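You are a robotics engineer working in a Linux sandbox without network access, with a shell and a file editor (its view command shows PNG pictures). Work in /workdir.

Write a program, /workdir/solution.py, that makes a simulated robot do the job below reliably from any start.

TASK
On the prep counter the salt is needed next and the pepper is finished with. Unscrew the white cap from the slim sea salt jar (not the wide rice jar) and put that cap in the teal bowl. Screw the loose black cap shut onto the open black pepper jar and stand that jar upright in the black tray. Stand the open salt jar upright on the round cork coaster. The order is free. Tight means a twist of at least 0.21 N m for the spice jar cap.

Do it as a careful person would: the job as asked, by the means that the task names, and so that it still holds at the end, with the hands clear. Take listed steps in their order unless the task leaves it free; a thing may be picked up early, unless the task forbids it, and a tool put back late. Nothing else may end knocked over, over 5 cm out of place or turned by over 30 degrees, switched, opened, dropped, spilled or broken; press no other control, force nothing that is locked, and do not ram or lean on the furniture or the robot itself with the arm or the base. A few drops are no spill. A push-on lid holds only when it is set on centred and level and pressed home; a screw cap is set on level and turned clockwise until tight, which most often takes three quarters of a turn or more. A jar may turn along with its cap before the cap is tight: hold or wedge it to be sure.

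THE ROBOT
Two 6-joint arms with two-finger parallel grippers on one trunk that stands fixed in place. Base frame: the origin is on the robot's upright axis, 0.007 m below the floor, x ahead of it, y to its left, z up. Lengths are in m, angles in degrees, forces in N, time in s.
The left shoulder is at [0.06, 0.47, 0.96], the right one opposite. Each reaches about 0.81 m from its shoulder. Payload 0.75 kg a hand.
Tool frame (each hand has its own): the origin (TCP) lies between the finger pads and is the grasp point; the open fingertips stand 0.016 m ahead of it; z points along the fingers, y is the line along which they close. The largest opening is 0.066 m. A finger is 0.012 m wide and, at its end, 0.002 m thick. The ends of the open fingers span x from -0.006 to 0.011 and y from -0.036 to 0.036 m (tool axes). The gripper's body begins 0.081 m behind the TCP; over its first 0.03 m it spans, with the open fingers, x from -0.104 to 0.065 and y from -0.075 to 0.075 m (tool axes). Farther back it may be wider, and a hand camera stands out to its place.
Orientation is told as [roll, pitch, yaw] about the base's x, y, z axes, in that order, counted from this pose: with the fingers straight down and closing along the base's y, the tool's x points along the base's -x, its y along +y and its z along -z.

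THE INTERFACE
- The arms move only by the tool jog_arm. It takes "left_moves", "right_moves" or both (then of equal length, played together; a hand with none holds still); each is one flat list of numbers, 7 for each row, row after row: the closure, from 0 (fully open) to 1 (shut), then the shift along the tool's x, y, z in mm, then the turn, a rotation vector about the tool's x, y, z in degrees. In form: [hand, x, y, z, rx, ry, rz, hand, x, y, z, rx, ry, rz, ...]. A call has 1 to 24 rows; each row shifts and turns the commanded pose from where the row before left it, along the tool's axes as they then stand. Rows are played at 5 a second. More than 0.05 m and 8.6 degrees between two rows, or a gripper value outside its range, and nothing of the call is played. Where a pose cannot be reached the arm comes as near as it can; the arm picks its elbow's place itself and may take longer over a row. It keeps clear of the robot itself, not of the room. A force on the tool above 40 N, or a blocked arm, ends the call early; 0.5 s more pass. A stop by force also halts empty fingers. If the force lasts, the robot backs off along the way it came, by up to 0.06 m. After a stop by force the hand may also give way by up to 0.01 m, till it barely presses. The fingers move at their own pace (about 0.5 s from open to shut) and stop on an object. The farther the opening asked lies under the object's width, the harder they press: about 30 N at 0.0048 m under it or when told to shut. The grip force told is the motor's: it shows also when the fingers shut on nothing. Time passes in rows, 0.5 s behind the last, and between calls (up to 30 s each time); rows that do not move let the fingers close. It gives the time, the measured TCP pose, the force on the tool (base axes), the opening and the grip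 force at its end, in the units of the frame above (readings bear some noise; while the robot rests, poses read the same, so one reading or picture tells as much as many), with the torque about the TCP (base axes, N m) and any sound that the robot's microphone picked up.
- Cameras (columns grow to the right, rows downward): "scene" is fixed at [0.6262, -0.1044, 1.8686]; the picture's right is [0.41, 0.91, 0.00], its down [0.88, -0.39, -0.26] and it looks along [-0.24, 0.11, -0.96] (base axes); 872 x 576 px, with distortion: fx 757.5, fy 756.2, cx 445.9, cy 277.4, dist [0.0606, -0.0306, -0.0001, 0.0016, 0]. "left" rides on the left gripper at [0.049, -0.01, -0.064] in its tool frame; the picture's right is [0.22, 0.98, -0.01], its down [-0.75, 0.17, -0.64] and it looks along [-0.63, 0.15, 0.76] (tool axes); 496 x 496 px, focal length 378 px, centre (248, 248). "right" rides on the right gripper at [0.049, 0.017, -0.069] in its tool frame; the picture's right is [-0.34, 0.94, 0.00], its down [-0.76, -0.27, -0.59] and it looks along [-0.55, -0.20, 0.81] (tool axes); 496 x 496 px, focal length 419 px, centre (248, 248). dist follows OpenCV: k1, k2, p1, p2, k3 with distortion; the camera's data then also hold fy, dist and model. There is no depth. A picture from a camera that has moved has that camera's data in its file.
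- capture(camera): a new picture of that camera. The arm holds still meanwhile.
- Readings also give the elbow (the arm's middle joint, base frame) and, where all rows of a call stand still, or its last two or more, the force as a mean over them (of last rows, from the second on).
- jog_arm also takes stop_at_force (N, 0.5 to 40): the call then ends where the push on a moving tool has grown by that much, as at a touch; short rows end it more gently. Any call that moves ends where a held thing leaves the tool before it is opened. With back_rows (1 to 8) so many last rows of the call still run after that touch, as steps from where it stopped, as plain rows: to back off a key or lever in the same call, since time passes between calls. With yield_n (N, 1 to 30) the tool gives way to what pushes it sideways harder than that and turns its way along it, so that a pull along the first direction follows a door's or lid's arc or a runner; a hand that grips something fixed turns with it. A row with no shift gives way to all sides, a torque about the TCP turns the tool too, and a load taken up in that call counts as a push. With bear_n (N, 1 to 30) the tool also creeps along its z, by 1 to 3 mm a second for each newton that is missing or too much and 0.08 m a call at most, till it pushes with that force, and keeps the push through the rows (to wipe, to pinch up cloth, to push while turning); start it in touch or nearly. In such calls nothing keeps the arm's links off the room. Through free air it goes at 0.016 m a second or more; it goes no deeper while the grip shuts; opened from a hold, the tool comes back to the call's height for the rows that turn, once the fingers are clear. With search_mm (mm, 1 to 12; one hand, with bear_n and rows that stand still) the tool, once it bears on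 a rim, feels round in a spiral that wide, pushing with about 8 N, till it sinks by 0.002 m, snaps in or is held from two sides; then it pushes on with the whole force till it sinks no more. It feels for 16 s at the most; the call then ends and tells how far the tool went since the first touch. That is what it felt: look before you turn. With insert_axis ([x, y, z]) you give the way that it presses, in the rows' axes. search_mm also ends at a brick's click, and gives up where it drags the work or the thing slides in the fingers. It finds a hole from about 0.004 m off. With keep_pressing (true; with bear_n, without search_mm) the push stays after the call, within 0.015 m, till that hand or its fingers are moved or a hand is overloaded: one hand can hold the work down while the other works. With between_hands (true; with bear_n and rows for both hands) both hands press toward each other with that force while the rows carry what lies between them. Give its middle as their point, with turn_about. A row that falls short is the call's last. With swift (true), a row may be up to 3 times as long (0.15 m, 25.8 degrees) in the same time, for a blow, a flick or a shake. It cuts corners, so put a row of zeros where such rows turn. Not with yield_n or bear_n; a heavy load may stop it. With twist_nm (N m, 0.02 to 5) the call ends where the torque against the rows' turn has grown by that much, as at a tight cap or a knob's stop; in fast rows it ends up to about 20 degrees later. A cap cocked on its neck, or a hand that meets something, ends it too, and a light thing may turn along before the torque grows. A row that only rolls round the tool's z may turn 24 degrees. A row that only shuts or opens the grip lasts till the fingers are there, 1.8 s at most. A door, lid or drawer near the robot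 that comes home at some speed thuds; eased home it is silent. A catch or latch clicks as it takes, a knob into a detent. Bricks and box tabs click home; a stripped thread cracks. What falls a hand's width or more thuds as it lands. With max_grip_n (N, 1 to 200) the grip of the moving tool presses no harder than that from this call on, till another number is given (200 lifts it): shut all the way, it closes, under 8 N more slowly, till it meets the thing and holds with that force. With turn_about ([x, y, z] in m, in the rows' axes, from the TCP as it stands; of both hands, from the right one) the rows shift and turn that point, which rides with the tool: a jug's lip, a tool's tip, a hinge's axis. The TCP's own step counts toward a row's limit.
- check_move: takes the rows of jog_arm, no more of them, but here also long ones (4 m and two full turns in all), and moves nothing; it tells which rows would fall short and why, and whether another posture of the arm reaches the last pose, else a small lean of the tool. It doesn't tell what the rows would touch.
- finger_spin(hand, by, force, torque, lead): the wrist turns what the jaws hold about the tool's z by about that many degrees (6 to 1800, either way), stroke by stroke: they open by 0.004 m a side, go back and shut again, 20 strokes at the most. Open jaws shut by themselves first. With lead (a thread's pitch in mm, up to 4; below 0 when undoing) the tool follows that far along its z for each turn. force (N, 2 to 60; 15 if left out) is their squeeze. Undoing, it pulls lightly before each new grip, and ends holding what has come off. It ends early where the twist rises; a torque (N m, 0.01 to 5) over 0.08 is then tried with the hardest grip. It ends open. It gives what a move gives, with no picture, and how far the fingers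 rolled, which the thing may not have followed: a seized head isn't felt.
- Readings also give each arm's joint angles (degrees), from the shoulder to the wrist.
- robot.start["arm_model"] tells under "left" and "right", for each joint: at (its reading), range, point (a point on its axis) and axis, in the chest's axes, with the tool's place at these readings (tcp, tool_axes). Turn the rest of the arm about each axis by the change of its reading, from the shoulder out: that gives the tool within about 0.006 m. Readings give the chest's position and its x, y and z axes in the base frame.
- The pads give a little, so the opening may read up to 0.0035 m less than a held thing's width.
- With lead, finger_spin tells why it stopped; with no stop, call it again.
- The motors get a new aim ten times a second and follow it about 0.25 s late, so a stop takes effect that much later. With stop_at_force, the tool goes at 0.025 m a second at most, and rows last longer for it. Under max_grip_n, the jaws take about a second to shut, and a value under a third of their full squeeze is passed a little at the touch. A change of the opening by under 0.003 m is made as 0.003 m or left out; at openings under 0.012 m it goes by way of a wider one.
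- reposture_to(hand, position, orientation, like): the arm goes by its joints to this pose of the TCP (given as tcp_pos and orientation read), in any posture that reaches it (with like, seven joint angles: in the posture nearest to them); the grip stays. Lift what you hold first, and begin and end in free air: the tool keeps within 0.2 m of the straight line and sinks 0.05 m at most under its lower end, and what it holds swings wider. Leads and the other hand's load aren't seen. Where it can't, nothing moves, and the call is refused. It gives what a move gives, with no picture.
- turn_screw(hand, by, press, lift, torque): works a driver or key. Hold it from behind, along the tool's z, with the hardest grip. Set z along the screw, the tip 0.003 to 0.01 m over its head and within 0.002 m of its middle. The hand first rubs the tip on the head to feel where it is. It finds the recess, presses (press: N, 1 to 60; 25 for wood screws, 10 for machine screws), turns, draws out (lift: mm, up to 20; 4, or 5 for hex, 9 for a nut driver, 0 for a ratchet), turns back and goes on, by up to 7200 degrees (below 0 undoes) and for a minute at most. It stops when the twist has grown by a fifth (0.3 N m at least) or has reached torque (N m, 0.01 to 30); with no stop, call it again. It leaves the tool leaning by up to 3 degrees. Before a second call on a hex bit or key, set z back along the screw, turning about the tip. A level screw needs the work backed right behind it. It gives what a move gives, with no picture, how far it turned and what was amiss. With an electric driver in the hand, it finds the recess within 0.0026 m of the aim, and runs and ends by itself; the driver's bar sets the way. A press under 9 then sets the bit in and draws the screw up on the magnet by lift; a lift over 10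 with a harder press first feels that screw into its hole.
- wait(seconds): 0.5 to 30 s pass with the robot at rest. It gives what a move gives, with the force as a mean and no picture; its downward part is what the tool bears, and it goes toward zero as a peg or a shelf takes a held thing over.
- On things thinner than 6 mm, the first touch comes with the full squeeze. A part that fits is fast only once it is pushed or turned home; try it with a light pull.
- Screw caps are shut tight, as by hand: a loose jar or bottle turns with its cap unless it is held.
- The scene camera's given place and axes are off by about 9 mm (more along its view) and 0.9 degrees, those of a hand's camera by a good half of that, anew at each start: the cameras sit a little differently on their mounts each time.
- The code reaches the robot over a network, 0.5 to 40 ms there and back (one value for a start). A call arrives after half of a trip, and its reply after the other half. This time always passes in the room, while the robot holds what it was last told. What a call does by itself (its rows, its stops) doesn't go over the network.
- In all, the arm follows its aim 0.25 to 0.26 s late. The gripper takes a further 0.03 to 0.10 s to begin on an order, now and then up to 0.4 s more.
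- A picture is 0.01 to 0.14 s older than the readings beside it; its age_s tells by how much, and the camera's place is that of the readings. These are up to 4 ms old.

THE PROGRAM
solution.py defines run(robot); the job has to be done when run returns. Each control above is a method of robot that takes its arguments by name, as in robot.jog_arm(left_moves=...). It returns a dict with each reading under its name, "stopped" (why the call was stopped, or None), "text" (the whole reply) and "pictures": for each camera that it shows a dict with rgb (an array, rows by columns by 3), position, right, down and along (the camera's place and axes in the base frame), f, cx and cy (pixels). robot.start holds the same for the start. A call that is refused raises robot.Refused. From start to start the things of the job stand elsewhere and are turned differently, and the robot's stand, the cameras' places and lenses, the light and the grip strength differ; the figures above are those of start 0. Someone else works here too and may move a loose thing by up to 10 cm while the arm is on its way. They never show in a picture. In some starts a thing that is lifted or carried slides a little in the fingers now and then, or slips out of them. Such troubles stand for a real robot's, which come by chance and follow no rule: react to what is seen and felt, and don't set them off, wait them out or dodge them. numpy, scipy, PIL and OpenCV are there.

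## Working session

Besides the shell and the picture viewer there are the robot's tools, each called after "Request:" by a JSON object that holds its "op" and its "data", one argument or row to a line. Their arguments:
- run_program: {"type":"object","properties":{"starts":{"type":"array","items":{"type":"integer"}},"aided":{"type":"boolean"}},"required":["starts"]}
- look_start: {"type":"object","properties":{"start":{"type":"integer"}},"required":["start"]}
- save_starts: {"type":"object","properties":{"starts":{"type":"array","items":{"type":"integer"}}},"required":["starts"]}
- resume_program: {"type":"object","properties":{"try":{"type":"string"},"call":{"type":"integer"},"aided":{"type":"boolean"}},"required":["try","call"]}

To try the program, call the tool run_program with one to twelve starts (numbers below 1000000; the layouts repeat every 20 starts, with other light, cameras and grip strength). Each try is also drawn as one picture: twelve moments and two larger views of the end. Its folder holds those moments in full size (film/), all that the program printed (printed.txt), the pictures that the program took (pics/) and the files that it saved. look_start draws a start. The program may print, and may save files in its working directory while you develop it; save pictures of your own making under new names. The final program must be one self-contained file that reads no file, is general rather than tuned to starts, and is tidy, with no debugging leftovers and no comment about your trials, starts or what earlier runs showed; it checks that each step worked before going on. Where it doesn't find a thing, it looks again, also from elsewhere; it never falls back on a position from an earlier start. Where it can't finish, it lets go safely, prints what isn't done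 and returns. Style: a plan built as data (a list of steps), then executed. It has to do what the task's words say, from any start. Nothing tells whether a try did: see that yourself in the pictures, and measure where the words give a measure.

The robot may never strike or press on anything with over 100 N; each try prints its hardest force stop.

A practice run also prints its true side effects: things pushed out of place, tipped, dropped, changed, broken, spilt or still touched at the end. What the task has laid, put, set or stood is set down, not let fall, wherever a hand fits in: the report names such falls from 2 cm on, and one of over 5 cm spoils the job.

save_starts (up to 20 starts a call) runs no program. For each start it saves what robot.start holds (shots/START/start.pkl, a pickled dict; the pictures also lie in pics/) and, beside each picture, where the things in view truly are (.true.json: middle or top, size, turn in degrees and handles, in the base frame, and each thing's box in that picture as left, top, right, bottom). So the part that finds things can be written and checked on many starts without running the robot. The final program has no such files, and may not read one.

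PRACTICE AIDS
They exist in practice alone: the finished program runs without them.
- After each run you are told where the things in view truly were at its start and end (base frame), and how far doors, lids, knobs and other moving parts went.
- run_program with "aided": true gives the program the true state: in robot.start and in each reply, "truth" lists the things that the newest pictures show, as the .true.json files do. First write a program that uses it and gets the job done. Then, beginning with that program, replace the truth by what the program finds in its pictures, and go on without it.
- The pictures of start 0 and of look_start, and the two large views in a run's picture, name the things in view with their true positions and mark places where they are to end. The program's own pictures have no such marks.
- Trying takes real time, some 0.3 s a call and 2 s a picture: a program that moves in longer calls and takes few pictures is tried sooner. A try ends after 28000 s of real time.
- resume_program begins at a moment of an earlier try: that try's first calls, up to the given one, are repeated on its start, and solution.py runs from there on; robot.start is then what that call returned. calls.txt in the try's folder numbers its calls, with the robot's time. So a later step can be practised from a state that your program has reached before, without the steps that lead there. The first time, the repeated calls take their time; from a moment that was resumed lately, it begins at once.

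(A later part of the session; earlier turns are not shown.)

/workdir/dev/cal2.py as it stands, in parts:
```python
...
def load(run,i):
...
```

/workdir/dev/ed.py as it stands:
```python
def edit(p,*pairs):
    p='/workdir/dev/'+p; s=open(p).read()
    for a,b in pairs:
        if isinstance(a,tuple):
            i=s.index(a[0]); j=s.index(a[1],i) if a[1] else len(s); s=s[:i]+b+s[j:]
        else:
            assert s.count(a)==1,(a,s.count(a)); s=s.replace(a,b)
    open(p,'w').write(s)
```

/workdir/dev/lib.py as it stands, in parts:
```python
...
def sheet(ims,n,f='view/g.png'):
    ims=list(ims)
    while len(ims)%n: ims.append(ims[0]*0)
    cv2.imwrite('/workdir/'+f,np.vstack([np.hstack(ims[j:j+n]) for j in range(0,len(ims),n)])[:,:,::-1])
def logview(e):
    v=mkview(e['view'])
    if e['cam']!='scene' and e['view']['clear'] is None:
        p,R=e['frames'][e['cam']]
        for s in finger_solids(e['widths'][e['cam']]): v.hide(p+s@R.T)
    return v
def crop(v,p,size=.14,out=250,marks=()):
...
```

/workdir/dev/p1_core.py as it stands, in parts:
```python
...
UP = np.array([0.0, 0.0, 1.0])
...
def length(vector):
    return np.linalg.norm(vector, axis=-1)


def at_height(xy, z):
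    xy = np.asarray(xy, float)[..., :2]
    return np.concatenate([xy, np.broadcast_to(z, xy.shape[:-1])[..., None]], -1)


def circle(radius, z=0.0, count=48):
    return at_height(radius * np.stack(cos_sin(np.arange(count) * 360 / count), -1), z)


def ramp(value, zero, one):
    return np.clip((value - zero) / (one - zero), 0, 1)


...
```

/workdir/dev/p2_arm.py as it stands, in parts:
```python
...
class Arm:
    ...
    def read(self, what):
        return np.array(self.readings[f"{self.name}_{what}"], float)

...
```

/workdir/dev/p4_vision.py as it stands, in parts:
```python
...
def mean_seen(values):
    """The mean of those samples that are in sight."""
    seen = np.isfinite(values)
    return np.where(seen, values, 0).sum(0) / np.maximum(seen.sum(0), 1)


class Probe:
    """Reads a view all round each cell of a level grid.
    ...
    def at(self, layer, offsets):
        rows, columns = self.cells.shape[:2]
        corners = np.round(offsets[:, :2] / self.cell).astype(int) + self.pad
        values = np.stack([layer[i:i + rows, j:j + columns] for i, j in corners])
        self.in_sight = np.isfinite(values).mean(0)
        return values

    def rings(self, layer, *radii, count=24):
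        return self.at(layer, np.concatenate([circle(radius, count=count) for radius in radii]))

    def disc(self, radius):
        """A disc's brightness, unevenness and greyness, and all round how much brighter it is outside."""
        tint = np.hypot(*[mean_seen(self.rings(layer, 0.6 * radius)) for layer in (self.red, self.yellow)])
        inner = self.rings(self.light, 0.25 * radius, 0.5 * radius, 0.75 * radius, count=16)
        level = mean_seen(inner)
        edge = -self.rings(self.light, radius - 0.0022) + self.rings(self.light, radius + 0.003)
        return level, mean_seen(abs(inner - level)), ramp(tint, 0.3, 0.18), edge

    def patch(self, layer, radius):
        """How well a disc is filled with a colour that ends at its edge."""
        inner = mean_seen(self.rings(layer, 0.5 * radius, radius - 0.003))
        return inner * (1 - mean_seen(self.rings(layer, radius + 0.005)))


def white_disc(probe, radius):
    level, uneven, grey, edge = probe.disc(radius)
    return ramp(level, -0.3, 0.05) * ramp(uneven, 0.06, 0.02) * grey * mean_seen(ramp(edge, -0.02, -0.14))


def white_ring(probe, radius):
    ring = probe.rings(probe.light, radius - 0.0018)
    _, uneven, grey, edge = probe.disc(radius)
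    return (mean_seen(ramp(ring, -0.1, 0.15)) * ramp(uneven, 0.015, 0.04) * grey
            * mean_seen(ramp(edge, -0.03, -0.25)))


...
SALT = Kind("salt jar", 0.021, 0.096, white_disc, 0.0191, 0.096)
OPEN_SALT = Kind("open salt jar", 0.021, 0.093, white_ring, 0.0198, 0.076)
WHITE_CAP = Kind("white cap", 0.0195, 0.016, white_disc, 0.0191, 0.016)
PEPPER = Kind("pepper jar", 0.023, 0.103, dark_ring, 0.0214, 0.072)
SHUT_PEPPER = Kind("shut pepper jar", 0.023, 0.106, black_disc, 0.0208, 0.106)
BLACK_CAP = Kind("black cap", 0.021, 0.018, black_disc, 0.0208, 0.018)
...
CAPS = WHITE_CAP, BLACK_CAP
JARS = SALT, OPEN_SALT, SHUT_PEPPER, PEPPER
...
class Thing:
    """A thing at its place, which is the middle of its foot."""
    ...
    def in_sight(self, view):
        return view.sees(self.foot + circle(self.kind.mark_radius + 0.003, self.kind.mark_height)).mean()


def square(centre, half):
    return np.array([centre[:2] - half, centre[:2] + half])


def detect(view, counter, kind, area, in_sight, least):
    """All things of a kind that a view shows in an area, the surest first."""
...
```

```bash
cd /workdir && cat > dev/b1.py <<'E'
exec(open('/workdir/dev/lib.py').read())
ims=[]
for run,i,xy,kind in (('026_start26',44,(.387,-.146),SHUT_PEPPER),('026_start26',45,(.387,-.146),SHUT_PEPPER),('026_start20',41,(.423,-.141),SHUT_PEPPER),('026_start24',38,(.375,-.149),SHUT_PEPPER),('026_start28',6,(.317,.178),SALT),('026_start28',7,(.317,.178),SALT)):
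    e=pickle.load(open(f'/workdir/runs/{run}/log.pkl','rb'))[i]; v=logview(e)
    t=Thing(kind,at_height(xy,e['counter']))
    print(run,i,t.in_sight(v),[(x.foot,x.score) for x in detect(v,e['counter'],kind,square(t.foot,.012),.3,.01)][:1])
    ims.append(crop(v,t.foot+UP*kind.mark_height,.16,330))
sheet(ims,3)
E
python dev/b1.py
```

```text
026_start26 44 1.0 [(array([ 0.39, -0.15,  0.9 ]), np.float64(0.9953920841217041))]
026_start26 45 0.875 []
026_start20 41 0.875 [(array([ 0.43, -0.13,  0.91]), np.float64(0.20673190743648487))]
026_start24 38 0.875 []
026_start28 6 1.0 [(array([0.32, 0.18, 0.9 ]), np.float64(1.0))]
026_start28 7 0.75 [(array([0.31, 0.18, 0.9 ]), np.float64(0.3029200621995302))]
```

View /workdir/view/g.png

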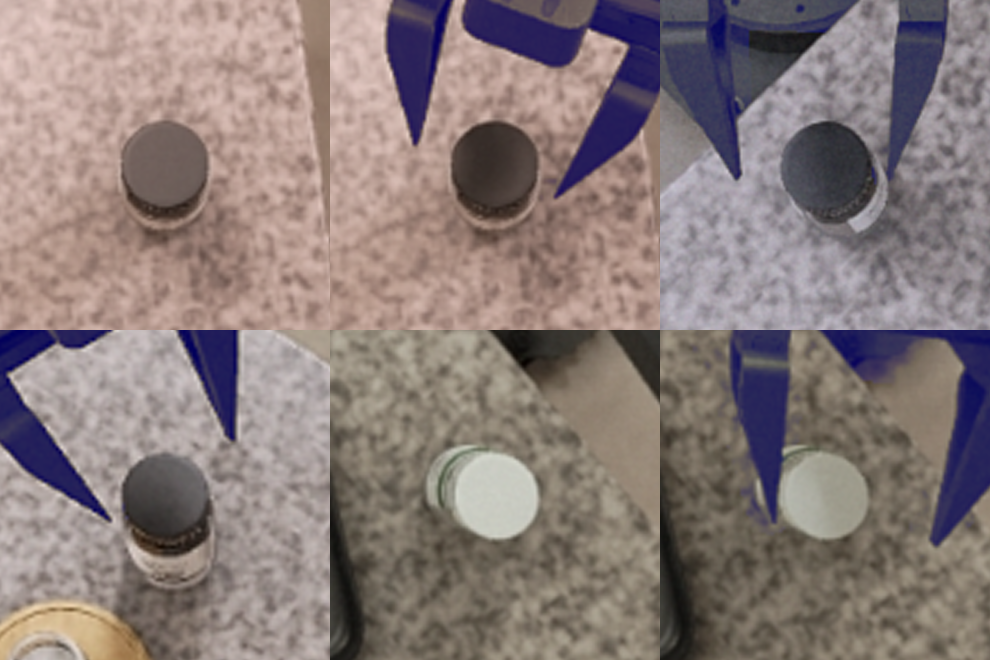

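```bash
cd /workdir && ls dev/ | tr '\n' ' '; ls runs | tr '\n' ' '; cat dev/tplan.py | head -60; python - <<'E'
import pickle
L=pickle.load(open('/workdir/runs/026_start26/log.pkl','rb'))
print(len(L)); 
for t in L[45]['truth']: print(t)
E
```

```text
b1.py base0.py base1.py build.sh cal1.py cal2.py cal_0.pkl cal_2.pkl cal_8.pkl cent.pkl close.py crops.py crops2.py ctx.sh design.py ed.py edges.pkl feat.py fing.pkl fing0.py fing1.py fric.py fric2.py gauge.py gshape.py hands.py lib.py mkdata.py p0_trace.py p1_core.py p2_arm.py p3_calib.py p4_vision.py p5_room.py p6_job.py pairs.pkl pairs.py reg0.py reg1.py reg_0.pkl reg_2.pkl reg_8.pkl scenes.pkl show.py sing.pkl sing.py sing2.py sol_025.py sum.sh t.py t2.py tdet.py tm.py tmeas.py tplan.py tring.py wrap.py x10.py x11.py x12.py x13.py x14.py x6.py x7.py x8.py x9.py x_common.py 002_start0 003_start0 004_start0 004_start2 004_start8 005_start2 006_start11 007_start11 008_start11 009_start11 009_start16 009_start6 010_start11 011_start11 012_start11 013_start11 014_start11 015_start11 016_start11 017_start11 018_start11 020_start11 021_start11 022_start11 023_start11 024_start11 024_start8 025_start11 025_start2 026_start20 026_start21 026_start23 026_start24 026_start25 026_start26 026_start27 026_start28 026_start29 026_start30 exec(open('dev/lib.py').read())
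from multiprocessing import Pool
S=[(mkview(d),z,T) for d,z,T in pickle.load(open('dev/scenes.pkl','rb'))]; E=pickle.load(open('dev/edges.pkl','rb'))
def mk(i):
    v,z,T=S[i]
    class rb: start=pickle.load(open(f'shots/{i}/start.pkl','rb'))
    j=Job(rb); r=j.room; r.counter=z; r.view=v; r.edge=E[i]
    for k,n in((SALT,0),(PEPPER,3),(BLACK_CAP,6),(COASTER,5),(BOWL,2),(TRAY,4)): r.things[k]=Thing(k,at_height(T[n]['centre'],z),T[n]['yaw'])
    r.survey=lambda:[]; r.take_stock(); return j
def one(i):
    j=mk(i); r=j.room; P=j.planner; T=r.things; t0=time.time(); out=[f'{i:2d}']
    d=lambda o:'--' if not o.arm else f'{o.arm.name[0]}{o.pose.dip:.0f}/{o.pose.skew or o.pose.roll:.0f}={o.cost:.1f}'
    def go(k,s):
        if length(s-T[k].foot)>.01: out.append(f'{d(P.transfer(T[k],s))}'); T[k]=Thing(k,s)
    try:
        s,h=j.work_spot(SALT,r.others(SALT)); go(SALT,s.foot); tu=j.partner(h.arm); out.append(f'S{s.foot[:2]*100}'.replace('  ',' ')+d(h)+' st%.3f'%tu.stretch(turning_pose(tu,s,h.arm,h.pose)))
        o=P.into_bowl(j.arms[1],T[BOWL]); out.append('| B'+d(o)+' h%.0f'%((o.pose.position[2]-r.counter)*1000)); r.change(SALT,OPEN_SALT)
        out.append('| K'); go(OPEN_SALT,P.goal_foot(COASTER)); out.append('|')
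        others=r.others(PEPPER,BLACK_CAP); s,h=j.work_spot(PEPPER,others); around=others+[s]+holding_hand(h,r.counter); tu=j.partner(h.arm)
        c=P.best_spot(T[BLACK_CAP],around+[T[PEPPER]],lambda l:2*P.upright_pick(tu,l,around).cost+length(l.foot-s.foot)); go(BLACK_CAP,c.foot); out.append('C'+d(P.upright_pick(tu,c,around)))
        go(PEPPER,s.foot); out.append(f'P{s.foot[:2]*100}'.replace('  ',' ')+d(h)); out.append('| T'); go(PEPPER,P.goal_foot(TRAY))
    except Impossible as e: out.append(str(e))
    return ' '.join(out)+' t%.0f b%d'%(time.time()-t0,len(r.bystanders))
if __name__=='__main__':
    np.set_printoptions(precision=0); print('\n'.join(Pool(2).map(one,range(20))))
68
{'name': 'spice jar', 'centre': [0.549, -0.127, 0.951], 'size': [0.042, 0.042, 0.093], 'yaw': -142.0, 'tilt': 0, 'foot_top_z': [0.904, 0.997]}
{'name': 'spice jar cap', 'centre': [0.668, 0.099, 0.912], 'size': [0.039, 0.039, 0.016], 'yaw': -102.0, 'tilt': 0, 'foot_top_z': [0.904, 0.921]}
{'name': 'bowl', 'centre': [0.659, 0.102, 0.925], 'size': [0.127, 0.124, 0.055], 'yaw': -75.0, 'tilt': 0, 'foot_top_z': [0.898, 0.952]}
{'name': 'spice jar', 'centre': [0.388, -0.147, 0.949], 'size': [0.046, 0.046, 0.103], 'yaw': -172.0, 'tilt': 0, 'foot_top_z': [0.897, 1.0]}
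{'name': 'takeout tray', 'centre': [0.36, 0.121, 0.912], 'size': [0.15, 0.11, 0.03], 'yaw': -2.0, 'tilt': 0, 'foot_top_z': [0.897, 0.927]}
{'name': 'coaster', 'centre': [0.548, -0.129, 0.901], 'size': [0.093, 0.093, 0.007], 'yaw': 75.0, 'tilt': 0, 'foot_top_z': [0.897, 0.904]}
{'name': 'spice jar cap', 'centre': [0.388, -0.147, 0.995], 'size': [0.042, 0.042, 0.018], 'yaw': 44.0, 'tilt': 0, 'foot_top_z': [0.986, 1.004]}
{'name': 'spice jar cap', 'centre': [0.628, -0.012, 0.995], 'size': [0.042, 0.042, 0.018], 'yaw': -88.0, 'tilt': 0, 'foot_top_z': [0.986, 1.004]}
{'name': 'lentil jar lid', 'centre': [0.665, -0.206, 1.002], 'size': [0.093, 0.093, 0.016], 'yaw': -88.0, 'tilt': 0, 'foot_top_z': [0.994, 1.01]}
{'name': 'spice jar', 'centre': [0.628, -0.012, 0.949], 'size': [0.046, 0.046, 0.103], 'yaw': -88.0, 'tilt': 0, 'foot_top_z': [0.897, 1.0]}
{'name': 'lentil jar', 'centre': [0.665, -0.206, 0.953], 'size': [0.08, 0.079, 0.11], 'yaw': -88.0, 'tilt': 0, 'foot_top_z': [0.897, 1.008]}
{'name': 'rice jar lid', 'centre': [0.725, -0.114, 1.002], 'size': [0.093, 0.093, 0.016], 'yaw': -137.0, 'tilt': 0, 'foot_top_z': [0.994, 1.01]}
{'name': 'banana piece', 'centre': [0.644, -0.327, 0.91], 'size': [0.032, 0.032, 0.018], 'yaw': -75.0, 'tilt': 0, 'foot_top_z': [0.901, 0.919]}
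{'name': 'spice jar cap', 'centre': [0.708, -0.014, 0.995], 'size': [0.042, 0.042, 0.018], 'yaw': -78.0, 'tilt': 0, 'foot_top_z': [0.986, 1.004]}
{'name': 'rice jar', 'centre': [0.725, -0.114, 0.953], 'size': [0.08, 0.079, 0.11], 'yaw': -137.0, 'tilt': 0, 'foot_top_z': [0.897, 1.008]}
{'name': 'spice jar', 'centre': [0.708, -0.014, 0.949], 'size': [0.046, 0.046, 0.103], 'yaw': -78.0, 'tilt': 0, 'foot_top_z': [0.897, 1.0]}
```

```bash
cd /workdir && cat > dev/b2.py <<'E'
# scores of disc detectors on all logged scene views, true place vs best false place
exec(open('/workdir/dev/lib.py').read())
from multiprocessing import Pool
def truths(e):
    T=[t for t in e['truth'] or [] if 'size' in t and len(t['size'])==3]; z=e['counter']; out=[]
    f=lambda d,h:[t for t in T if abs(t['size'][0]-d)<.0011 and abs(t['size'][2]-h)<.0011]
    s,w,p,b=f(.042,.093),f(.039,.016),f(.046,.103),f(.042,.018)
    near=lambda a,b:length(np.subtract(a['centre'][:2],b['centre'][:2]))<.01
    def add(k,t):
        if t['foot_top_z'][0]<z+.012: out.append(Thing(k,at_height(t['centre'],max(z,t['foot_top_z'][0]-.001))))
    if s and w:
        if near(s[0],w[0]): add(SALT,s[0])
        else: add(OPEN_SALT,s[0]); add(WHITE_CAP,w[0])
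    if len(T)>6 and T[3] in p and T[6] in b:
        if near(T[3],T[6]): add(SHUT_PEPPER,T[3])
        else: add(PEPPER,T[3]); add(BLACK_CAP,T[6])
    return out
def one(run):
    L=pickle.load(open(run+'/log.pkl','rb')); R=[]
    for i,e in enumerate(L):
        if e['cam']!='scene': continue
        v=logview(e); z=e['counter']; TT=truths(e)
        for t in TT:
            d=detect(v,z,t.kind,square(t.foot,.012),.3,.01)
            fs=0
            if i%3==0:
                fs=max([x.score for x in detect(v,z,t.kind,square(t.foot,.12),t.kind.least_sight,.1) if length((x.foot-t.foot)[:2])>.02],default=0)
            R.append((t.kind.name,run[-11:],i,t.in_sight(v),d[0].score if d else 0,fs,t.foot))
    return R
if __name__=='__main__':
    R=sum(Pool(2).map(one,sorted(glob.glob('/workdir/runs/02[5-9]_*')+glob.glob('/workdir/runs/0[3-9]?_*'))),[])
    pickle.dump(R,open('/workdir/dev/b2.pkl','wb'))
    for k in CAPS+JARS:
        r=[x for x in R if x[0]==k.name]
        a=np.array([x[4] for x in r if x[3]>.9]); b=np.array([x[4] for x in r if .4<=x[3]<=.9]); f=np.array([x[5] for x in r if x[2]%3==0])
        print(k.name,len(a),np.sort(a)[:6],np.percentile(a,[10,50]),'| part',len(b),np.sort(b)[:6],'| false',np.sort(f)[-5:])
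E
time python dev/b2.py
```

```text
white cap 428 [0.95 0.97 0.97 0.98 0.98 0.98] [1. 1.] | part 0 [] | false [0.54 0.55 0.55 0.55 0.55]
black cap 144 [0.27 0.74 0.8  0.8  0.85 0.87] [0.88 0.95] | part 25 [0.82 0.86 0.88 0.92 0.93 0.94] | false [0.53 0.55 0.67 0.69 0.69]
salt jar 42 [0.41 0.81 0.97 0.97 0.97 0.98] [0.97 1.  ] | part 14 [0.31 0.33 0.51 0.7  0.76 0.87] | false [0.35 0.35 0.37 0.38 0.4 ]
open salt jar 373 [0.26 0.32 0.33 0.36 0.37 0.39] [0.7 0.9] | part 18 [0.16 0.38 0.55 0.57 0.73 0.79] | false [0.39 0.39 0.4  0.41 0.42]
shut pepper jar 43 [0. 0. 0. 0. 0. 0.] [0.   0.97] | part 9 [0.   0.   0.17 0.2  0.44 0.53] | false [0.49 0.49 0.5  0.52 0.53]
pepper jar 222 [0.75 0.76 0.76 0.76 0.76 0.77] [0.79 0.95] | part 40 [0.89 0.91 0.92 0.92 0.93 0.93] | false [1. 1. 1. 1. 1.]
real	0m16.434s
user	0m24.681s
sys	0m2.658s
```

```bash
cd /workdir && python - <<'E'
exec(open('/workdir/dev/ed.py').read())
edit('p4_vision.py',(('    def disc(self, radius):','    def patch('),'''    def disc(self, radius):
        """A disc's brightness, unevenness and greyness, and all round how much brighter it is outside.

        Opposite samples are blended, so that a shadow from one side does not count as uneven.
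        """
        tint = np.hypot(*[mean_seen(self.rings(layer, 0.6 * radius)) for layer in (self.red, self.yellow)])
        inner = sum(self.rings(self.light, *side * radius * np.array([0.25, 0.5, 0.75]), count=16)
                    for side in (1, -1)) / 2
        level = mean_seen(inner)
        edge = -self.rings(self.light, radius - 0.0022) + self.rings(self.light, radius + 0.003)
        return level, 1.4 * mean_seen(abs(inner - level)), ramp(tint, 0.3, 0.18), edge

'''))
E
python dev/b2.py
```

```text
white cap 428 [0.95 0.97 0.97 0.98 0.98 0.98] [1. 1.] | part 0 [] | false [0.63 0.63 0.63 0.64 0.64]
black cap 144 [0.74 0.8  0.8  0.85 0.87 0.87] [0.89 0.95] | part 25 [0.48 0.52 0.82 0.83 0.86 0.88] | false [0.59 0.65 0.65 0.66 0.67]
salt jar 42 [0.75 0.97 0.97 0.97 0.98 0.99] [0.98 1.  ] | part 14 [0.56 0.75 0.75 0.84 0.86 0.86] | false [0.35 0.36 0.37 0.38 0.41]
open salt jar 373 [0.26 0.32 0.33 0.36 0.37 0.39] [0.7 0.9] | part 18 [0.03 0.16 0.2  0.33 0.38 0.4 ] | false [0.39 0.39 0.4  0.41 0.42]
shut pepper jar 43 [0.45 0.46 0.46 0.49 0.5  0.5 ] [0.5  0.98] | part 9 [0.59 0.65 0.67 0.71 0.96 0.97] | false [0.51 0.52 0.55 0.55 0.56]
pepper jar 222 [0.75 0.76 0.76 0.76 0.76 0.77] [0.79 0.95] | part 40 [0.16 0.22 0.64 0.66 0.84 0.85] | false [1. 1. 1. 1. 1.]
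```

```bash
cd /workdir && cat > dev/b3.py <<'E'
src=open('/workdir/dev/b2.py').read().split("def one(")[0]; exec(src)
def feats(v,z,t):
    k=t.kind; p=Probe(v,z,k.mark_height+t.foot[2]-z,square(t.foot,.0001),.0015,.04); r=k.mark_radius
    off=np.concatenate([circle(q*r,count=16) for q in (.25,.5,.75)])
    a=p.at(p.light,off)[:,0,0]
    if not np.isfinite(a).all(): return None
    A=np.c_[off[:,:2],np.ones(48)]; res=a-A@np.linalg.lstsq(A,a,rcond=None)[0]
    b=a.reshape(3,16)
    out=[abs(a-a.mean()).mean(),abs(res).mean(),abs(b[1]-(b[0]+b[2])/2).mean(),abs(b-(np.roll(b,1,1)+np.roll(b,-1,1))/2)[1:].mean()]
    L=np.nan_to_num(p.light)
    for s in (1.3,):
        out.append(p.at(abs(cv2.GaussianBlur(L,(0,0),.6)-cv2.GaussianBlur(L,(0,0),s)),off*.85).mean())
    return out
def one(run):
    L=pickle.load(open(run+'/log.pkl','rb')); R=[]
    for i,e in enumerate(L):
        if e['cam']!='scene': continue
        v=logview(e); z=e['counter']
        for t in truths(e):
            f=feats(v,z,t)
            if f: R.append((t.kind.name,run,i,f))
        if i<3:
            for y in np.arange(.3,.44,.02):
              f=feats(v,z,Thing(WHITE_CAP,np.array([.4,-y-.1,z])))
              if f: R.append(('counter',run,i,f))
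    return R
R=sum(Pool(2).map(one,sorted(glob.glob('/workdir/runs/02[5-9]_*'))),[])
np.set_printoptions(precision=3)
for k in [k.name for k in CAPS+JARS]+['counter']:
    F=np.array([x[3] for x in R if x[0]==k]); print(k,len(F)); print(np.percentile(F,[0,5,50,95,100],axis=0).T.round(3).tolist())
E
python dev/b3.py
```

```text
white cap 428
[[0.006, 0.007, 0.01, 0.015, 0.019], [0.005, 0.006, 0.007, 0.01, 0.012], [0.003, 0.004, 0.006, 0.01, 0.013], [0.003, 0.003, 0.006, 0.01, 0.016], [0.001, 0.001, 0.002, 0.003, 0.004]]
black cap 150
[[0.005, 0.008, 0.014, 0.029, 0.074], [0.004, 0.005, 0.009, 0.022, 0.027], [0.004, 0.006, 0.01, 0.026, 0.05], [0.004, 0.006, 0.011, 0.024, 0.049], [0.001, 0.002, 0.003, 0.008, 0.013]]
salt jar 45
[[0.002, 0.002, 0.003, 0.026, 0.052], [0.001, 0.002, 0.003, 0.015, 0.023], [0.002, 0.002, 0.004, 0.009, 0.011], [0.002, 0.002, 0.004, 0.009, 0.01], [0.001, 0.001, 0.001, 0.003, 0.003]]
open salt jar 376
[[0.043, 0.047, 0.069, 0.277, 0.293], [0.044, 0.047, 0.062, 0.24, 0.25], [0.03, 0.033, 0.057, 0.471, 0.493], [0.023, 0.026, 0.05, 0.114, 0.122], [0.009, 0.01, 0.014, 0.056, 0.059]]
shut pepper jar 48
[[0.006, 0.011, 0.015, 0.126, 0.154], [0.003, 0.005, 0.01, 0.075, 0.08], [0.004, 0.005, 0.013, 0.033, 0.045], [0.004, 0.007, 0.012, 0.035, 0.038], [0.002, 0.002, 0.004, 0.01, 0.015]]
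pepper jar 230
[[0.079, 0.086, 0.128, 0.174, 0.254], [0.062, 0.08, 0.098, 0.166, 0.242], [0.045, 0.059, 0.101, 0.274, 0.294], [0.048, 0.056, 0.079, 0.113, 0.162], [0.01, 0.012, 0.019, 0.041, 0.042]]
counter 217
[[0.035, 0.043, 0.06, 0.091, 0.115], [0.033, 0.04, 0.058, 0.085, 0.102], [0.028, 0.04, 0.065, 0.1, 0.113], [0.035, 0.043, 0.062, 0.095, 0.11], [0.01, 0.012, 0.018, 0.027, 0.03]]
```

```bash
cd /workdir && python - <<'E'
exec(open('/workdir/dev/ed.py').read())
edit('p4_vision.py',(('    def disc(self, radius):','    def patch('),'''    def disc(self, radius):
        """A disc's brightness, roughness and greyness, and all round how much brighter it is outside."""
        tint = np.hypot(*[mean_seen(self.rings(layer, 0.6 * radius)) for layer in (self.red, self.yellow)])
        inner = [self.rings(self.light, share * radius, count=16) for share in (0.25, 0.5, 0.75)]
        bumps = [abs(ring - (np.roll(ring, 1, 0) + np.roll(ring, -1, 0)) / 2) for ring in inner[1:]]
        edge = -self.rings(self.light, radius - 0.0022) + self.rings(self.light, radius + 0.003)
        return mean_seen(np.concatenate(inner)), mean_seen(np.concatenate(bumps)), ramp(tint, 0.3, 0.18), edge

'''),
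('''    level, uneven, grey, edge = probe.disc(radius)
    return ramp(level, -0.3, 0.05) * ramp(uneven, 0.06, 0.02)''','''    level, rough, grey, edge = probe.disc(radius)
    return ramp(level, -0.3, 0.05) * ramp(rough, 0.04, 0.015)'''),
('''    _, uneven, grey, edge = probe.disc(radius)
    return (mean_seen(ramp(ring, -0.1, 0.15)) * ramp(uneven, 0.015, 0.04)''','''    _, rough, grey, edge = probe.disc(radius)
    return (mean_seen(ramp(ring, -0.1, 0.15)) * ramp(rough, 0.01, 0.025)'''),
('''    level, uneven, grey, edge = probe.disc(radius)
    return ramp(level, 0.0, -0.2) * ramp(uneven, 0.09, 0.03)''','''    level, rough, grey, edge = probe.disc(radius)
    return ramp(level, 0.0, -0.2) * ramp(rough, 0.075, 0.03)'''),
('''    _, uneven, grey, edge = probe.disc(radius)
    return (mean_seen(ramp(ring, -0.1, -0.35)) * ramp(uneven, 0.035, 0.075)''','''    _, rough, grey, edge = probe.disc(radius)
    return (mean_seen(ramp(ring, -0.1, -0.35)) * ramp(rough, 0.025, 0.05)'''))
E
python dev/b2.py; cat dev/tdet.py; python - <<'E'
import pickle
R=pickle.load(open('/workdir/dev/b2.pkl','rb'))
for x in R:
    if x[5]>.66 or (x[3]>.4 and x[4]<.45): print(x[0],x[1],x[2],round(x[3],2),round(x[4],2),round(x[5],2),x[6].round(3))
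E
```

```text
white cap 428 [0.95 0.97 0.97 0.98 0.98 0.98] [1. 1.] | part 0 [] | false [0.54 0.54 0.54 0.55 0.55]
black cap 144 [0.74 0.8  0.8  0.85 0.87 0.87] [0.89 0.95] | part 25 [0.82 0.86 0.88 0.93 0.94 0.94] | false [0.67 0.69 0.74 0.74 0.8 ]
salt jar 42 [0.97 0.97 0.97 0.97 0.98 0.99] [0.98 1.  ] | part 14 [0.6  0.74 0.75 0.94 0.99 1.  ] | false [0.28 0.31 0.34 0.38 0.4 ]
open salt jar 373 [0.26 0.32 0.33 0.36 0.37 0.39] [0.7 0.9] | part 18 [0.16 0.38 0.55 0.57 0.73 0.79] | false [0.39 0.39 0.4  0.41 0.42]
shut pepper jar 43 [0.63 0.65 0.66 0.7  0.75 0.81] [0.76 0.98] | part 9 [0.82 0.86 0.93 0.94 0.97 0.98] | false [0.53 0.53 0.53 0.58 0.63]
pepper jar 222 [0.75 0.76 0.76 0.76 0.76 0.77] [0.79 0.95] | part 40 [0.89 0.91 0.91 0.92 0.92 0.93] | false [1. 1. 1. 1. 1.]
exec(open('dev/lib.py').read())
from multiprocessing import Pool
S=[(mkview(d),z,T) for d,z,T in pickle.load(open('dev/scenes.pkl','rb'))]
KS=((SALT,0),(PEPPER,3),(BLACK_CAP,6),(COASTER,5),(BOWL,2),(TRAY,4)); AREA=np.array([[0.26, -0.52], [0.82, 0.46]])
def one(i):
    v,z,T=S[i]; out=[]; e=front_edge(v,z); by=[]
    for k in BYSTANDERS:
        P=[p for p in detect(v,z,k,AREA,least=.3,in_sight=.4)]
        tr=[t for t in T[7:] if t['name']=={'rice jar':'rice jar lid','lentil jar':'lentil jar lid'}.get(k.name,'spice jar cap')]
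        by.append(([max([p.score for p in P if length(p.foot[:2]-t['centre'][:2])<.015]+[0]) for t in tr],max([p.score for p in P if min([length(p.foot[:2]-t['centre'][:2]) for t in tr]+[1])>.015 and p.foot[0]<.58]+[0])))
        for p in P:
            if p.score>.6: v.hide(p.hull())
    for k,j in KS:
        P=[p for p in detect(v,z,k,AREA,least=.1) if p.foot[0]>e[0]+e[1]*p.foot[1]+.01]; d=[length(p.foot[:2]-T[j]['centre'][:2]) for p in P]
        t=Thing(k,at_height(T[j]['centre'],z)); f=max([(p.score,*p.foot[:2]) for p,q in zip(P,d) if q>=.015]+[(0,0,0)])
        out.append((t.in_sight(v),max([p.score for p,q in zip(P,d) if q<.015]+[0]),f[0],min(d+[.099])*1000,int(np.argmin([length(np.array(u['centre'][:2])-f[1:]) if 'centre' in u else 9 for u in T]))))
        if k.radius<.03: v.hide(t.hull())
    return out,e,by
t0=time.time(); R=Pool(2).map(one,range(len(S))); print(time.time()-t0)
O=np.array([r[0] for r in R])
for n,(k,j) in enumerate(KS):
    ok=np.where(O[:,n,0]>.7)[0]; q=O[ok,n]
    print(k.name,len(ok),'low',[(int(ok[i]),round(float(q[i,1]),2)) for i in np.argsort(q[:,1])[:4]],'false',[(int(ok[i]),round(float(q[i,2]),2),S[ok[i]][2][int(q[i,4])]['name'][:6]+str(int(q[i,4]))) for i in np.argsort(-q[:,2])[:4]],'margin %.2f'%(q[:,1]-q[:,2]).min(),'err',np.sort(q[:,3])[[len(q)//2,-2,-1]])
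for n,k in enumerate(BYSTANDERS): print(k.name,np.sort(sum([r[2][n][0] for r in R],[]))[:8],np.sort([r[2][n][1] for r in R])[-4:])
E=np.array([r[1] for r in R]); np.set_printoptions(precision=3); print(E[:20].T); print((E[20:40]-E[:20]).T); pickle.dump(E,open('dev/edges.pkl','wb'))
black cap 025_start11 3 1.0 0.99 0.67 [ 0.418 -0.079  0.898]
black cap /025_start2 21 1.0 0.89 0.74 [ 0.418 -0.254  0.902]
black cap /025_start2 27 1.0 0.88 0.8 [ 0.418 -0.254  0.902]
black cap /025_start2 45 1.0 0.96 0.74 [ 0.42  -0.239  0.902]
black cap /025_start2 51 1.0 0.95 0.69 [ 0.42  -0.239  0.902]
pepper jar 026_start20 30 0.88 0.92 0.78 [ 0.423 -0.147  0.906]
open salt jar 026_start21 15 0.73 0.38 0.11 [0.361 0.104 0.905]
open salt jar 026_start21 19 1.0 0.4 0 [ 0.459 -0.141  0.911]
open salt jar 026_start21 20 1.0 0.41 0 [ 0.459 -0.141  0.911]
open salt jar 026_start21 21 1.0 0.33 0.26 [ 0.459 -0.141  0.911]
open salt jar 026_start21 25 1.0 0.4 0 [ 0.459 -0.141  0.911]
open salt jar 026_start21 30 1.0 0.26 0.2 [ 0.459 -0.141  0.911]
open salt jar 026_start21 31 1.0 0.41 0 [ 0.459 -0.141  0.911]
open salt jar 026_start21 32 1.0 0.39 0 [ 0.459 -0.141  0.911]
open salt jar 026_start21 33 1.0 0.4 0.24 [ 0.459 -0.141  0.911]
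pepper jar 026_start21 36 0.42 0.89 0.94 [ 0.363 -0.15   0.905]
open salt jar 026_start21 41 1.0 0.32 0 [ 0.459 -0.141  0.911]
open salt jar 026_start21 42 1.0 0.36 0.29 [ 0.459 -0.141  0.911]
open salt jar 026_start21 43 1.0 0.41 0 [ 0.459 -0.141  0.911]
open salt jar 026_start21 44 1.0 0.4 0 [ 0.459 -0.141  0.911]
open salt jar 026_start21 45 1.0 0.45 0.16 [ 0.459 -0.141  0.911]
open salt jar 026_start21 46 1.0 0.41 0 [ 0.459 -0.141  0.911]
open salt jar 026_start21 47 1.0 0.4 0 [ 0.459 -0.141  0.911]
open salt jar 026_start21 48 1.0 0.37 0.19 [ 0.459 -0.141  0.911]
open salt jar 026_start21 49 1.0 0.4 0 [ 0.459 -0.141  0.911]
pepper jar 026_start24 3 1.0 0.81 0.76 [ 0.447 -0.26   0.909]
pepper jar 026_start24 6 1.0 0.82 0.79 [ 0.447 -0.26   0.909]
pepper jar 026_start24 9 1.0 0.82 0.79 [ 0.447 -0.26   0.909]
pepper jar 026_start24 12 1.0 0.83 0.8 [ 0.447 -0.26   0.909]
pepper jar 026_start24 15 1.0 0.81 0.8 [ 0.447 -0.26   0.909]
pepper jar 026_start24 21 1.0 0.88 0.8 [ 0.447 -0.26   0.909]
pepper jar 026_start24 27 1.0 0.96 0.82 [ 0.376 -0.15   0.909]
pepper jar 026_start25 30 0.52 1.0 0.97 [ 0.391 -0.146  0.899]
pepper jar 026_start26 33 1.0 1.0 0.88 [ 0.391 -0.148  0.896]
open salt jar 026_start28 21 0.65 0.16 0 [0.316 0.176 0.904]
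pepper jar 026_start28 33 1.0 0.91 0.68 [ 0.5   -0.231  0.904]
pepper jar 026_start28 42 0.46 0.93 0.68 [ 0.376 -0.133  0.904]
pepper jar 026_start30 27 0.6 1.0 1.0 [ 0.362 -0.165  0.899]
pepper jar 026_start30 30 0.6 1.0 1.0 [ 0.362 -0.165  0.899]
pepper jar 026_start30 33 0.6 1.0 1.0 [ 0.362 -0.165  0.899]
pepper jar 026_start30 36 0.58 1.0 1.0 [ 0.362 -0.165  0.899]
pepper jar 026_start30 39 1.0 0.98 1.0 [ 0.362 -0.165  0.899]
pepper jar 026_start30 42 1.0 0.99 1.0 [ 0.362 -0.165  0.899]
pepper jar 026_start30 45 1.0 0.98 1.0 [ 0.362 -0.165  0.899]
```

```bash
cd /workdir && cat > dev/b4.py <<'E'
src=open('/workdir/dev/b2.py').read().split("def one(")[0]; exec(src)
ims=[]
for run,i,kind in (('026_start30',39,PEPPER),('026_start24',6,PEPPER),('026_start26',33,PEPPER),('026_start25',30,PEPPER),('026_start21',36,PEPPER),('025_start2',27,BLACK_CAP),('026_start21',30,OPEN_SALT),('026_start28',21,OPEN_SALT)):
    e=pickle.load(open(f'/workdir/runs/{run}/log.pkl','rb'))[i]; v=logview(e); z=e['counter']
    t=[t for t in truths(e) if t.kind is kind][0]
    F=[x for x in detect(v,z,t.kind,square(t.foot,.12),t.kind.least_sight,.6) if length((x.foot-t.foot)[:2])>.02]
    ring=lambda x:x.foot+circle(kind.mark_radius,kind.mark_height,16)
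    ims.append(crop(v,(F[0].foot+t.foot)/2+UP*kind.mark_height if F else t.foot+UP*.06,.25 if F else .14,300,[(ring(t),(0,255,0))]+[(ring(x),(255,0,0)) for x in F]))
sheet(ims,4)
E
python dev/b4.py
```

```text
(no output)
```

View /workdir/view/g.png

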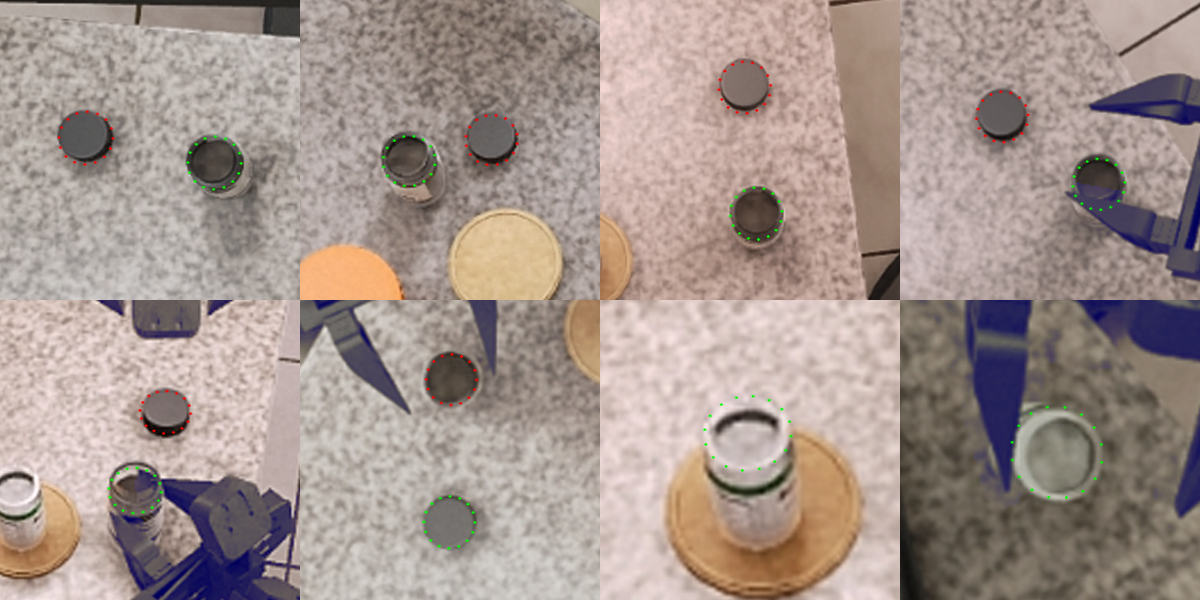

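```bash
cd /workdir && sed -i 's/ramp(rough, 0.075, 0.03)/ramp(rough, 0.07, 0.018)/' dev/p4_vision.py && cat > dev/b5.py <<'E'
src=open('/workdir/dev/b2.py').read().split("def one(")[0]; exec(src)
R=[x for x in pickle.load(open('/workdir/dev/b2.pkl','rb')) if x[0]=='open salt jar' and x[3]>.95]
ims=[];S=[]
for run in sorted({x[1] for x in R}):
    r=[x for x in R if x[1]==run]; L=pickle.load(open(f'/workdir/runs/{run}/log.pkl','rb'))
    for x in (r[0],min(r[3:],key=lambda x:x[4])):
        e=L[x[2]]; v=logview(e); z=e['counter']; t=Thing(OPEN_SALT,x[6])
        im=crop(v,t.foot+UP*.06,.1,200,[(t.foot+circle(.0198,.076,8),(255,0,0))]); cv2.putText(im,f'{run[-2:]} {x[4]:.2f}',(2,14),0,.5,(255,255,0),1); ims.append(im)
sheet(ims,6)
E
python dev/b5.py
```

```text
(no output)
```

View /workdir/view/g.png

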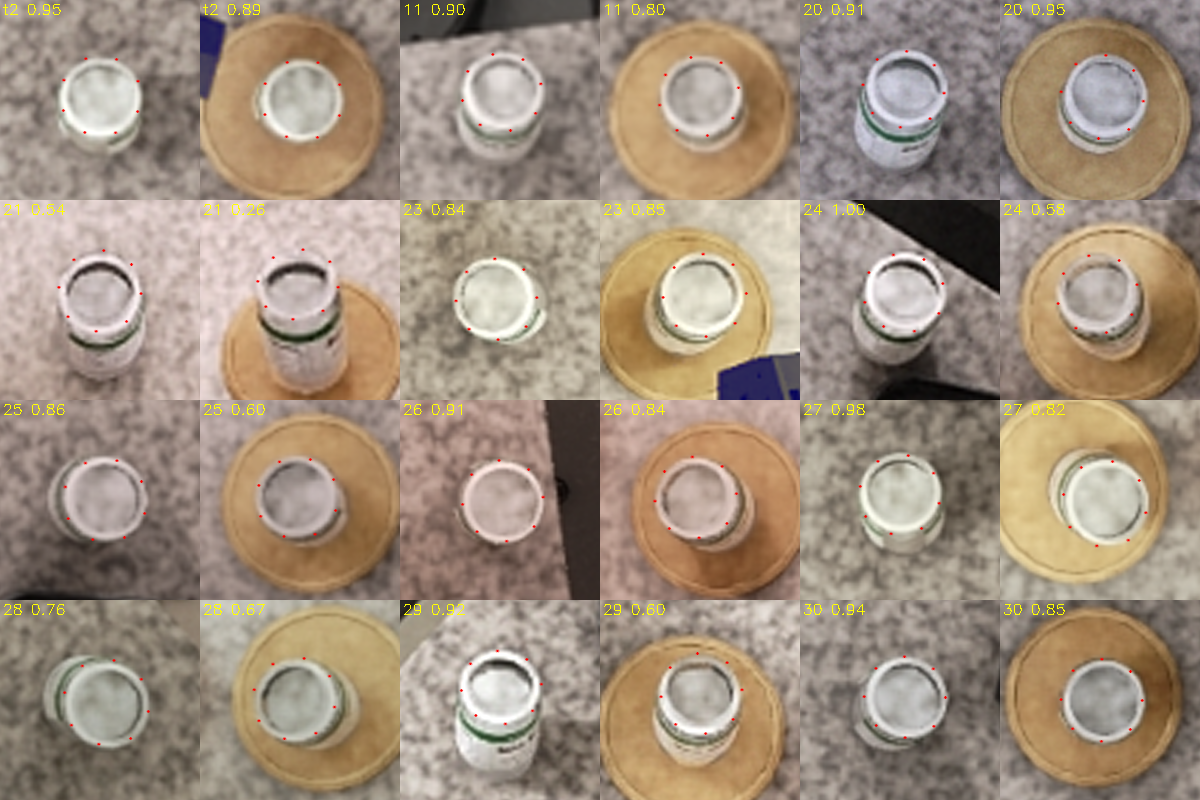

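```bash
cd /workdir && cat > dev/b6.py <<'E'
src=open('/workdir/dev/b2.py').read().split("def one(")[0]; exec(src)
def mk(lo,hi,o,i,ri,sm,mode):
    def f(probe,radius):
        ring=probe.rings(probe.light,radius-0.0018); _,rough,grey,edge=probe.disc(radius)
        groove=np.fmin.reduce([probe.rings(probe.light,radius-q) for q in ri])-ring
        bumps=mean_seen(abs(ring-(np.roll(ring,1,0)+np.roll(ring,-1,0))/2))
        a,b=mean_seen(ramp(edge,-.02,-o)),mean_seen(ramp(groove,-.02,-i))
        return mean_seen(ramp(ring,lo,hi))*grey*ramp(bumps,sm,sm/2)*(a*b if mode==0 else np.sqrt(a)*b if mode==1 else (a+b)/2*ramp(rough,.01,.025))
    return f
V={'old':white_ring}
for lo,hi in((-.1,.15),(-.3,.0)):
  for sm in (.08,.12):
    for mode in(0,1,2): V[f'{lo} {sm} {mode}']=mk(lo,hi,.15,.12,(.005,.0065),sm,mode)
def one(run):
    L=pickle.load(open(run+'/log.pkl','rb')); R=[]
    for i,e in enumerate(L):
        if e['cam']!='scene': continue
        v=logview(e); z=e['counter']
        for t in truths(e):
            if t.kind is OPEN_SALT and t.in_sight(v)>.4 and (i%3==0 or t.foot[2]<z+.004):
                o=[]
                for f in V.values():
                    k=replace(OPEN_SALT,mark=f); d=detect(v,z,k,square(t.foot,.012),.3,.01)
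                    fs=max([x.score for x in detect(v,z,k,square(t.foot,.12),.85,.1) if length((x.foot-t.foot)[:2])>.02],default=0) if i%12==0 else np.nan
                    o.append((d[0].score if d else 0,fs,length((d[0].foot-t.foot)[:2])*1000 if d and t.foot[2]<z+.004 and t.in_sight(v)>.9 else np.nan))
                R.append(o)
    return R
R=np.array(sum(Pool(2).map(one,sorted(glob.glob('/workdir/runs/02[5-9]_*'))),[]))
for n,k in enumerate(V):
    f=R[:,n,1]; e=R[:,n,2]; print(k,np.sort(R[:,n,0])[:5],np.percentile(R[:,n,0],[10,50]),'false',np.sort(f[np.isfinite(f)])[-3:],np.nanmedian(f).round(2),'err',np.nanpercentile(e,[50,90,100]))
E
time python dev/b6.py
```

```text
old [0.16 0.26 0.33 0.36 0.37] [0.68 0.9 ] false [0.38 0.41 0.42] 0.26 err [1.5  1.97 2.32]
-0.1 0.08 0 [0.11 0.29 0.38 0.39 0.4 ] [0.61 0.84] false [0.19 0.19 0.25] 0.11 err [1.5  1.6  1.73]
-0.1 0.08 1 [0.11 0.39 0.45 0.48 0.49] [0.69 0.86] false [0.26 0.28 0.36] 0.18 err [1.5  1.66 1.82]
-0.1 0.08 2 [0.11 0.42 0.47 0.49 0.51] [0.72 0.91] false [0.37 0.37 0.49] 0.29 err [1.5  1.57 1.86]
-0.1 0.12 0 [0.16 0.29 0.38 0.39 0.4 ] [0.67 0.86] false [0.22 0.23 0.29] 0.13 err [1.5  1.73 2.36]
-0.1 0.12 1 [0.16 0.39 0.49 0.49 0.51] [0.73 0.86] false [0.3  0.31 0.41] 0.21 err [1.5  1.69 2.35]
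-0.1 0.12 2 [0.16 0.42 0.49 0.51 0.54] [0.75 0.91] false [0.41 0.46 0.52] 0.31 err [1.5  1.72 2.29]
-0.3 0.08 0 [0.33 0.47 0.48 0.49 0.53] [0.72 0.88] false [0.26 0.27 0.29] 0.18 err [1.5  1.72 1.85]
-0.3 0.08 1 [0.33 0.52 0.53 0.65 0.66] [0.76 0.89] false [0.36 0.39 0.39] 0.29 err [1.5  1.68 2.09]
-0.3 0.08 2 [0.33 0.55 0.56 0.69 0.71] [0.8  0.94] false [0.51 0.52 0.53] 0.42 err [1.5  1.63 2.11]
-0.3 0.12 0 [0.48 0.49 0.49 0.54 0.55] [0.78 0.9 ] false [0.29 0.31 0.32] 0.23 err [1.5  1.74 2.4 ]
-0.3 0.12 1 [0.49 0.65 0.67 0.68 0.72] [0.8 0.9] false [0.4  0.43 0.44] 0.35 err [1.5  1.92 2.39]
-0.3 0.12 2 [0.49 0.7  0.71 0.73 0.76] [0.89 0.95] false [0.53 0.56 0.56] 0.45 err [1.5  1.94 2.32]
real	0m13.464s
user	0m22.882s
sys	0m2.382s
```

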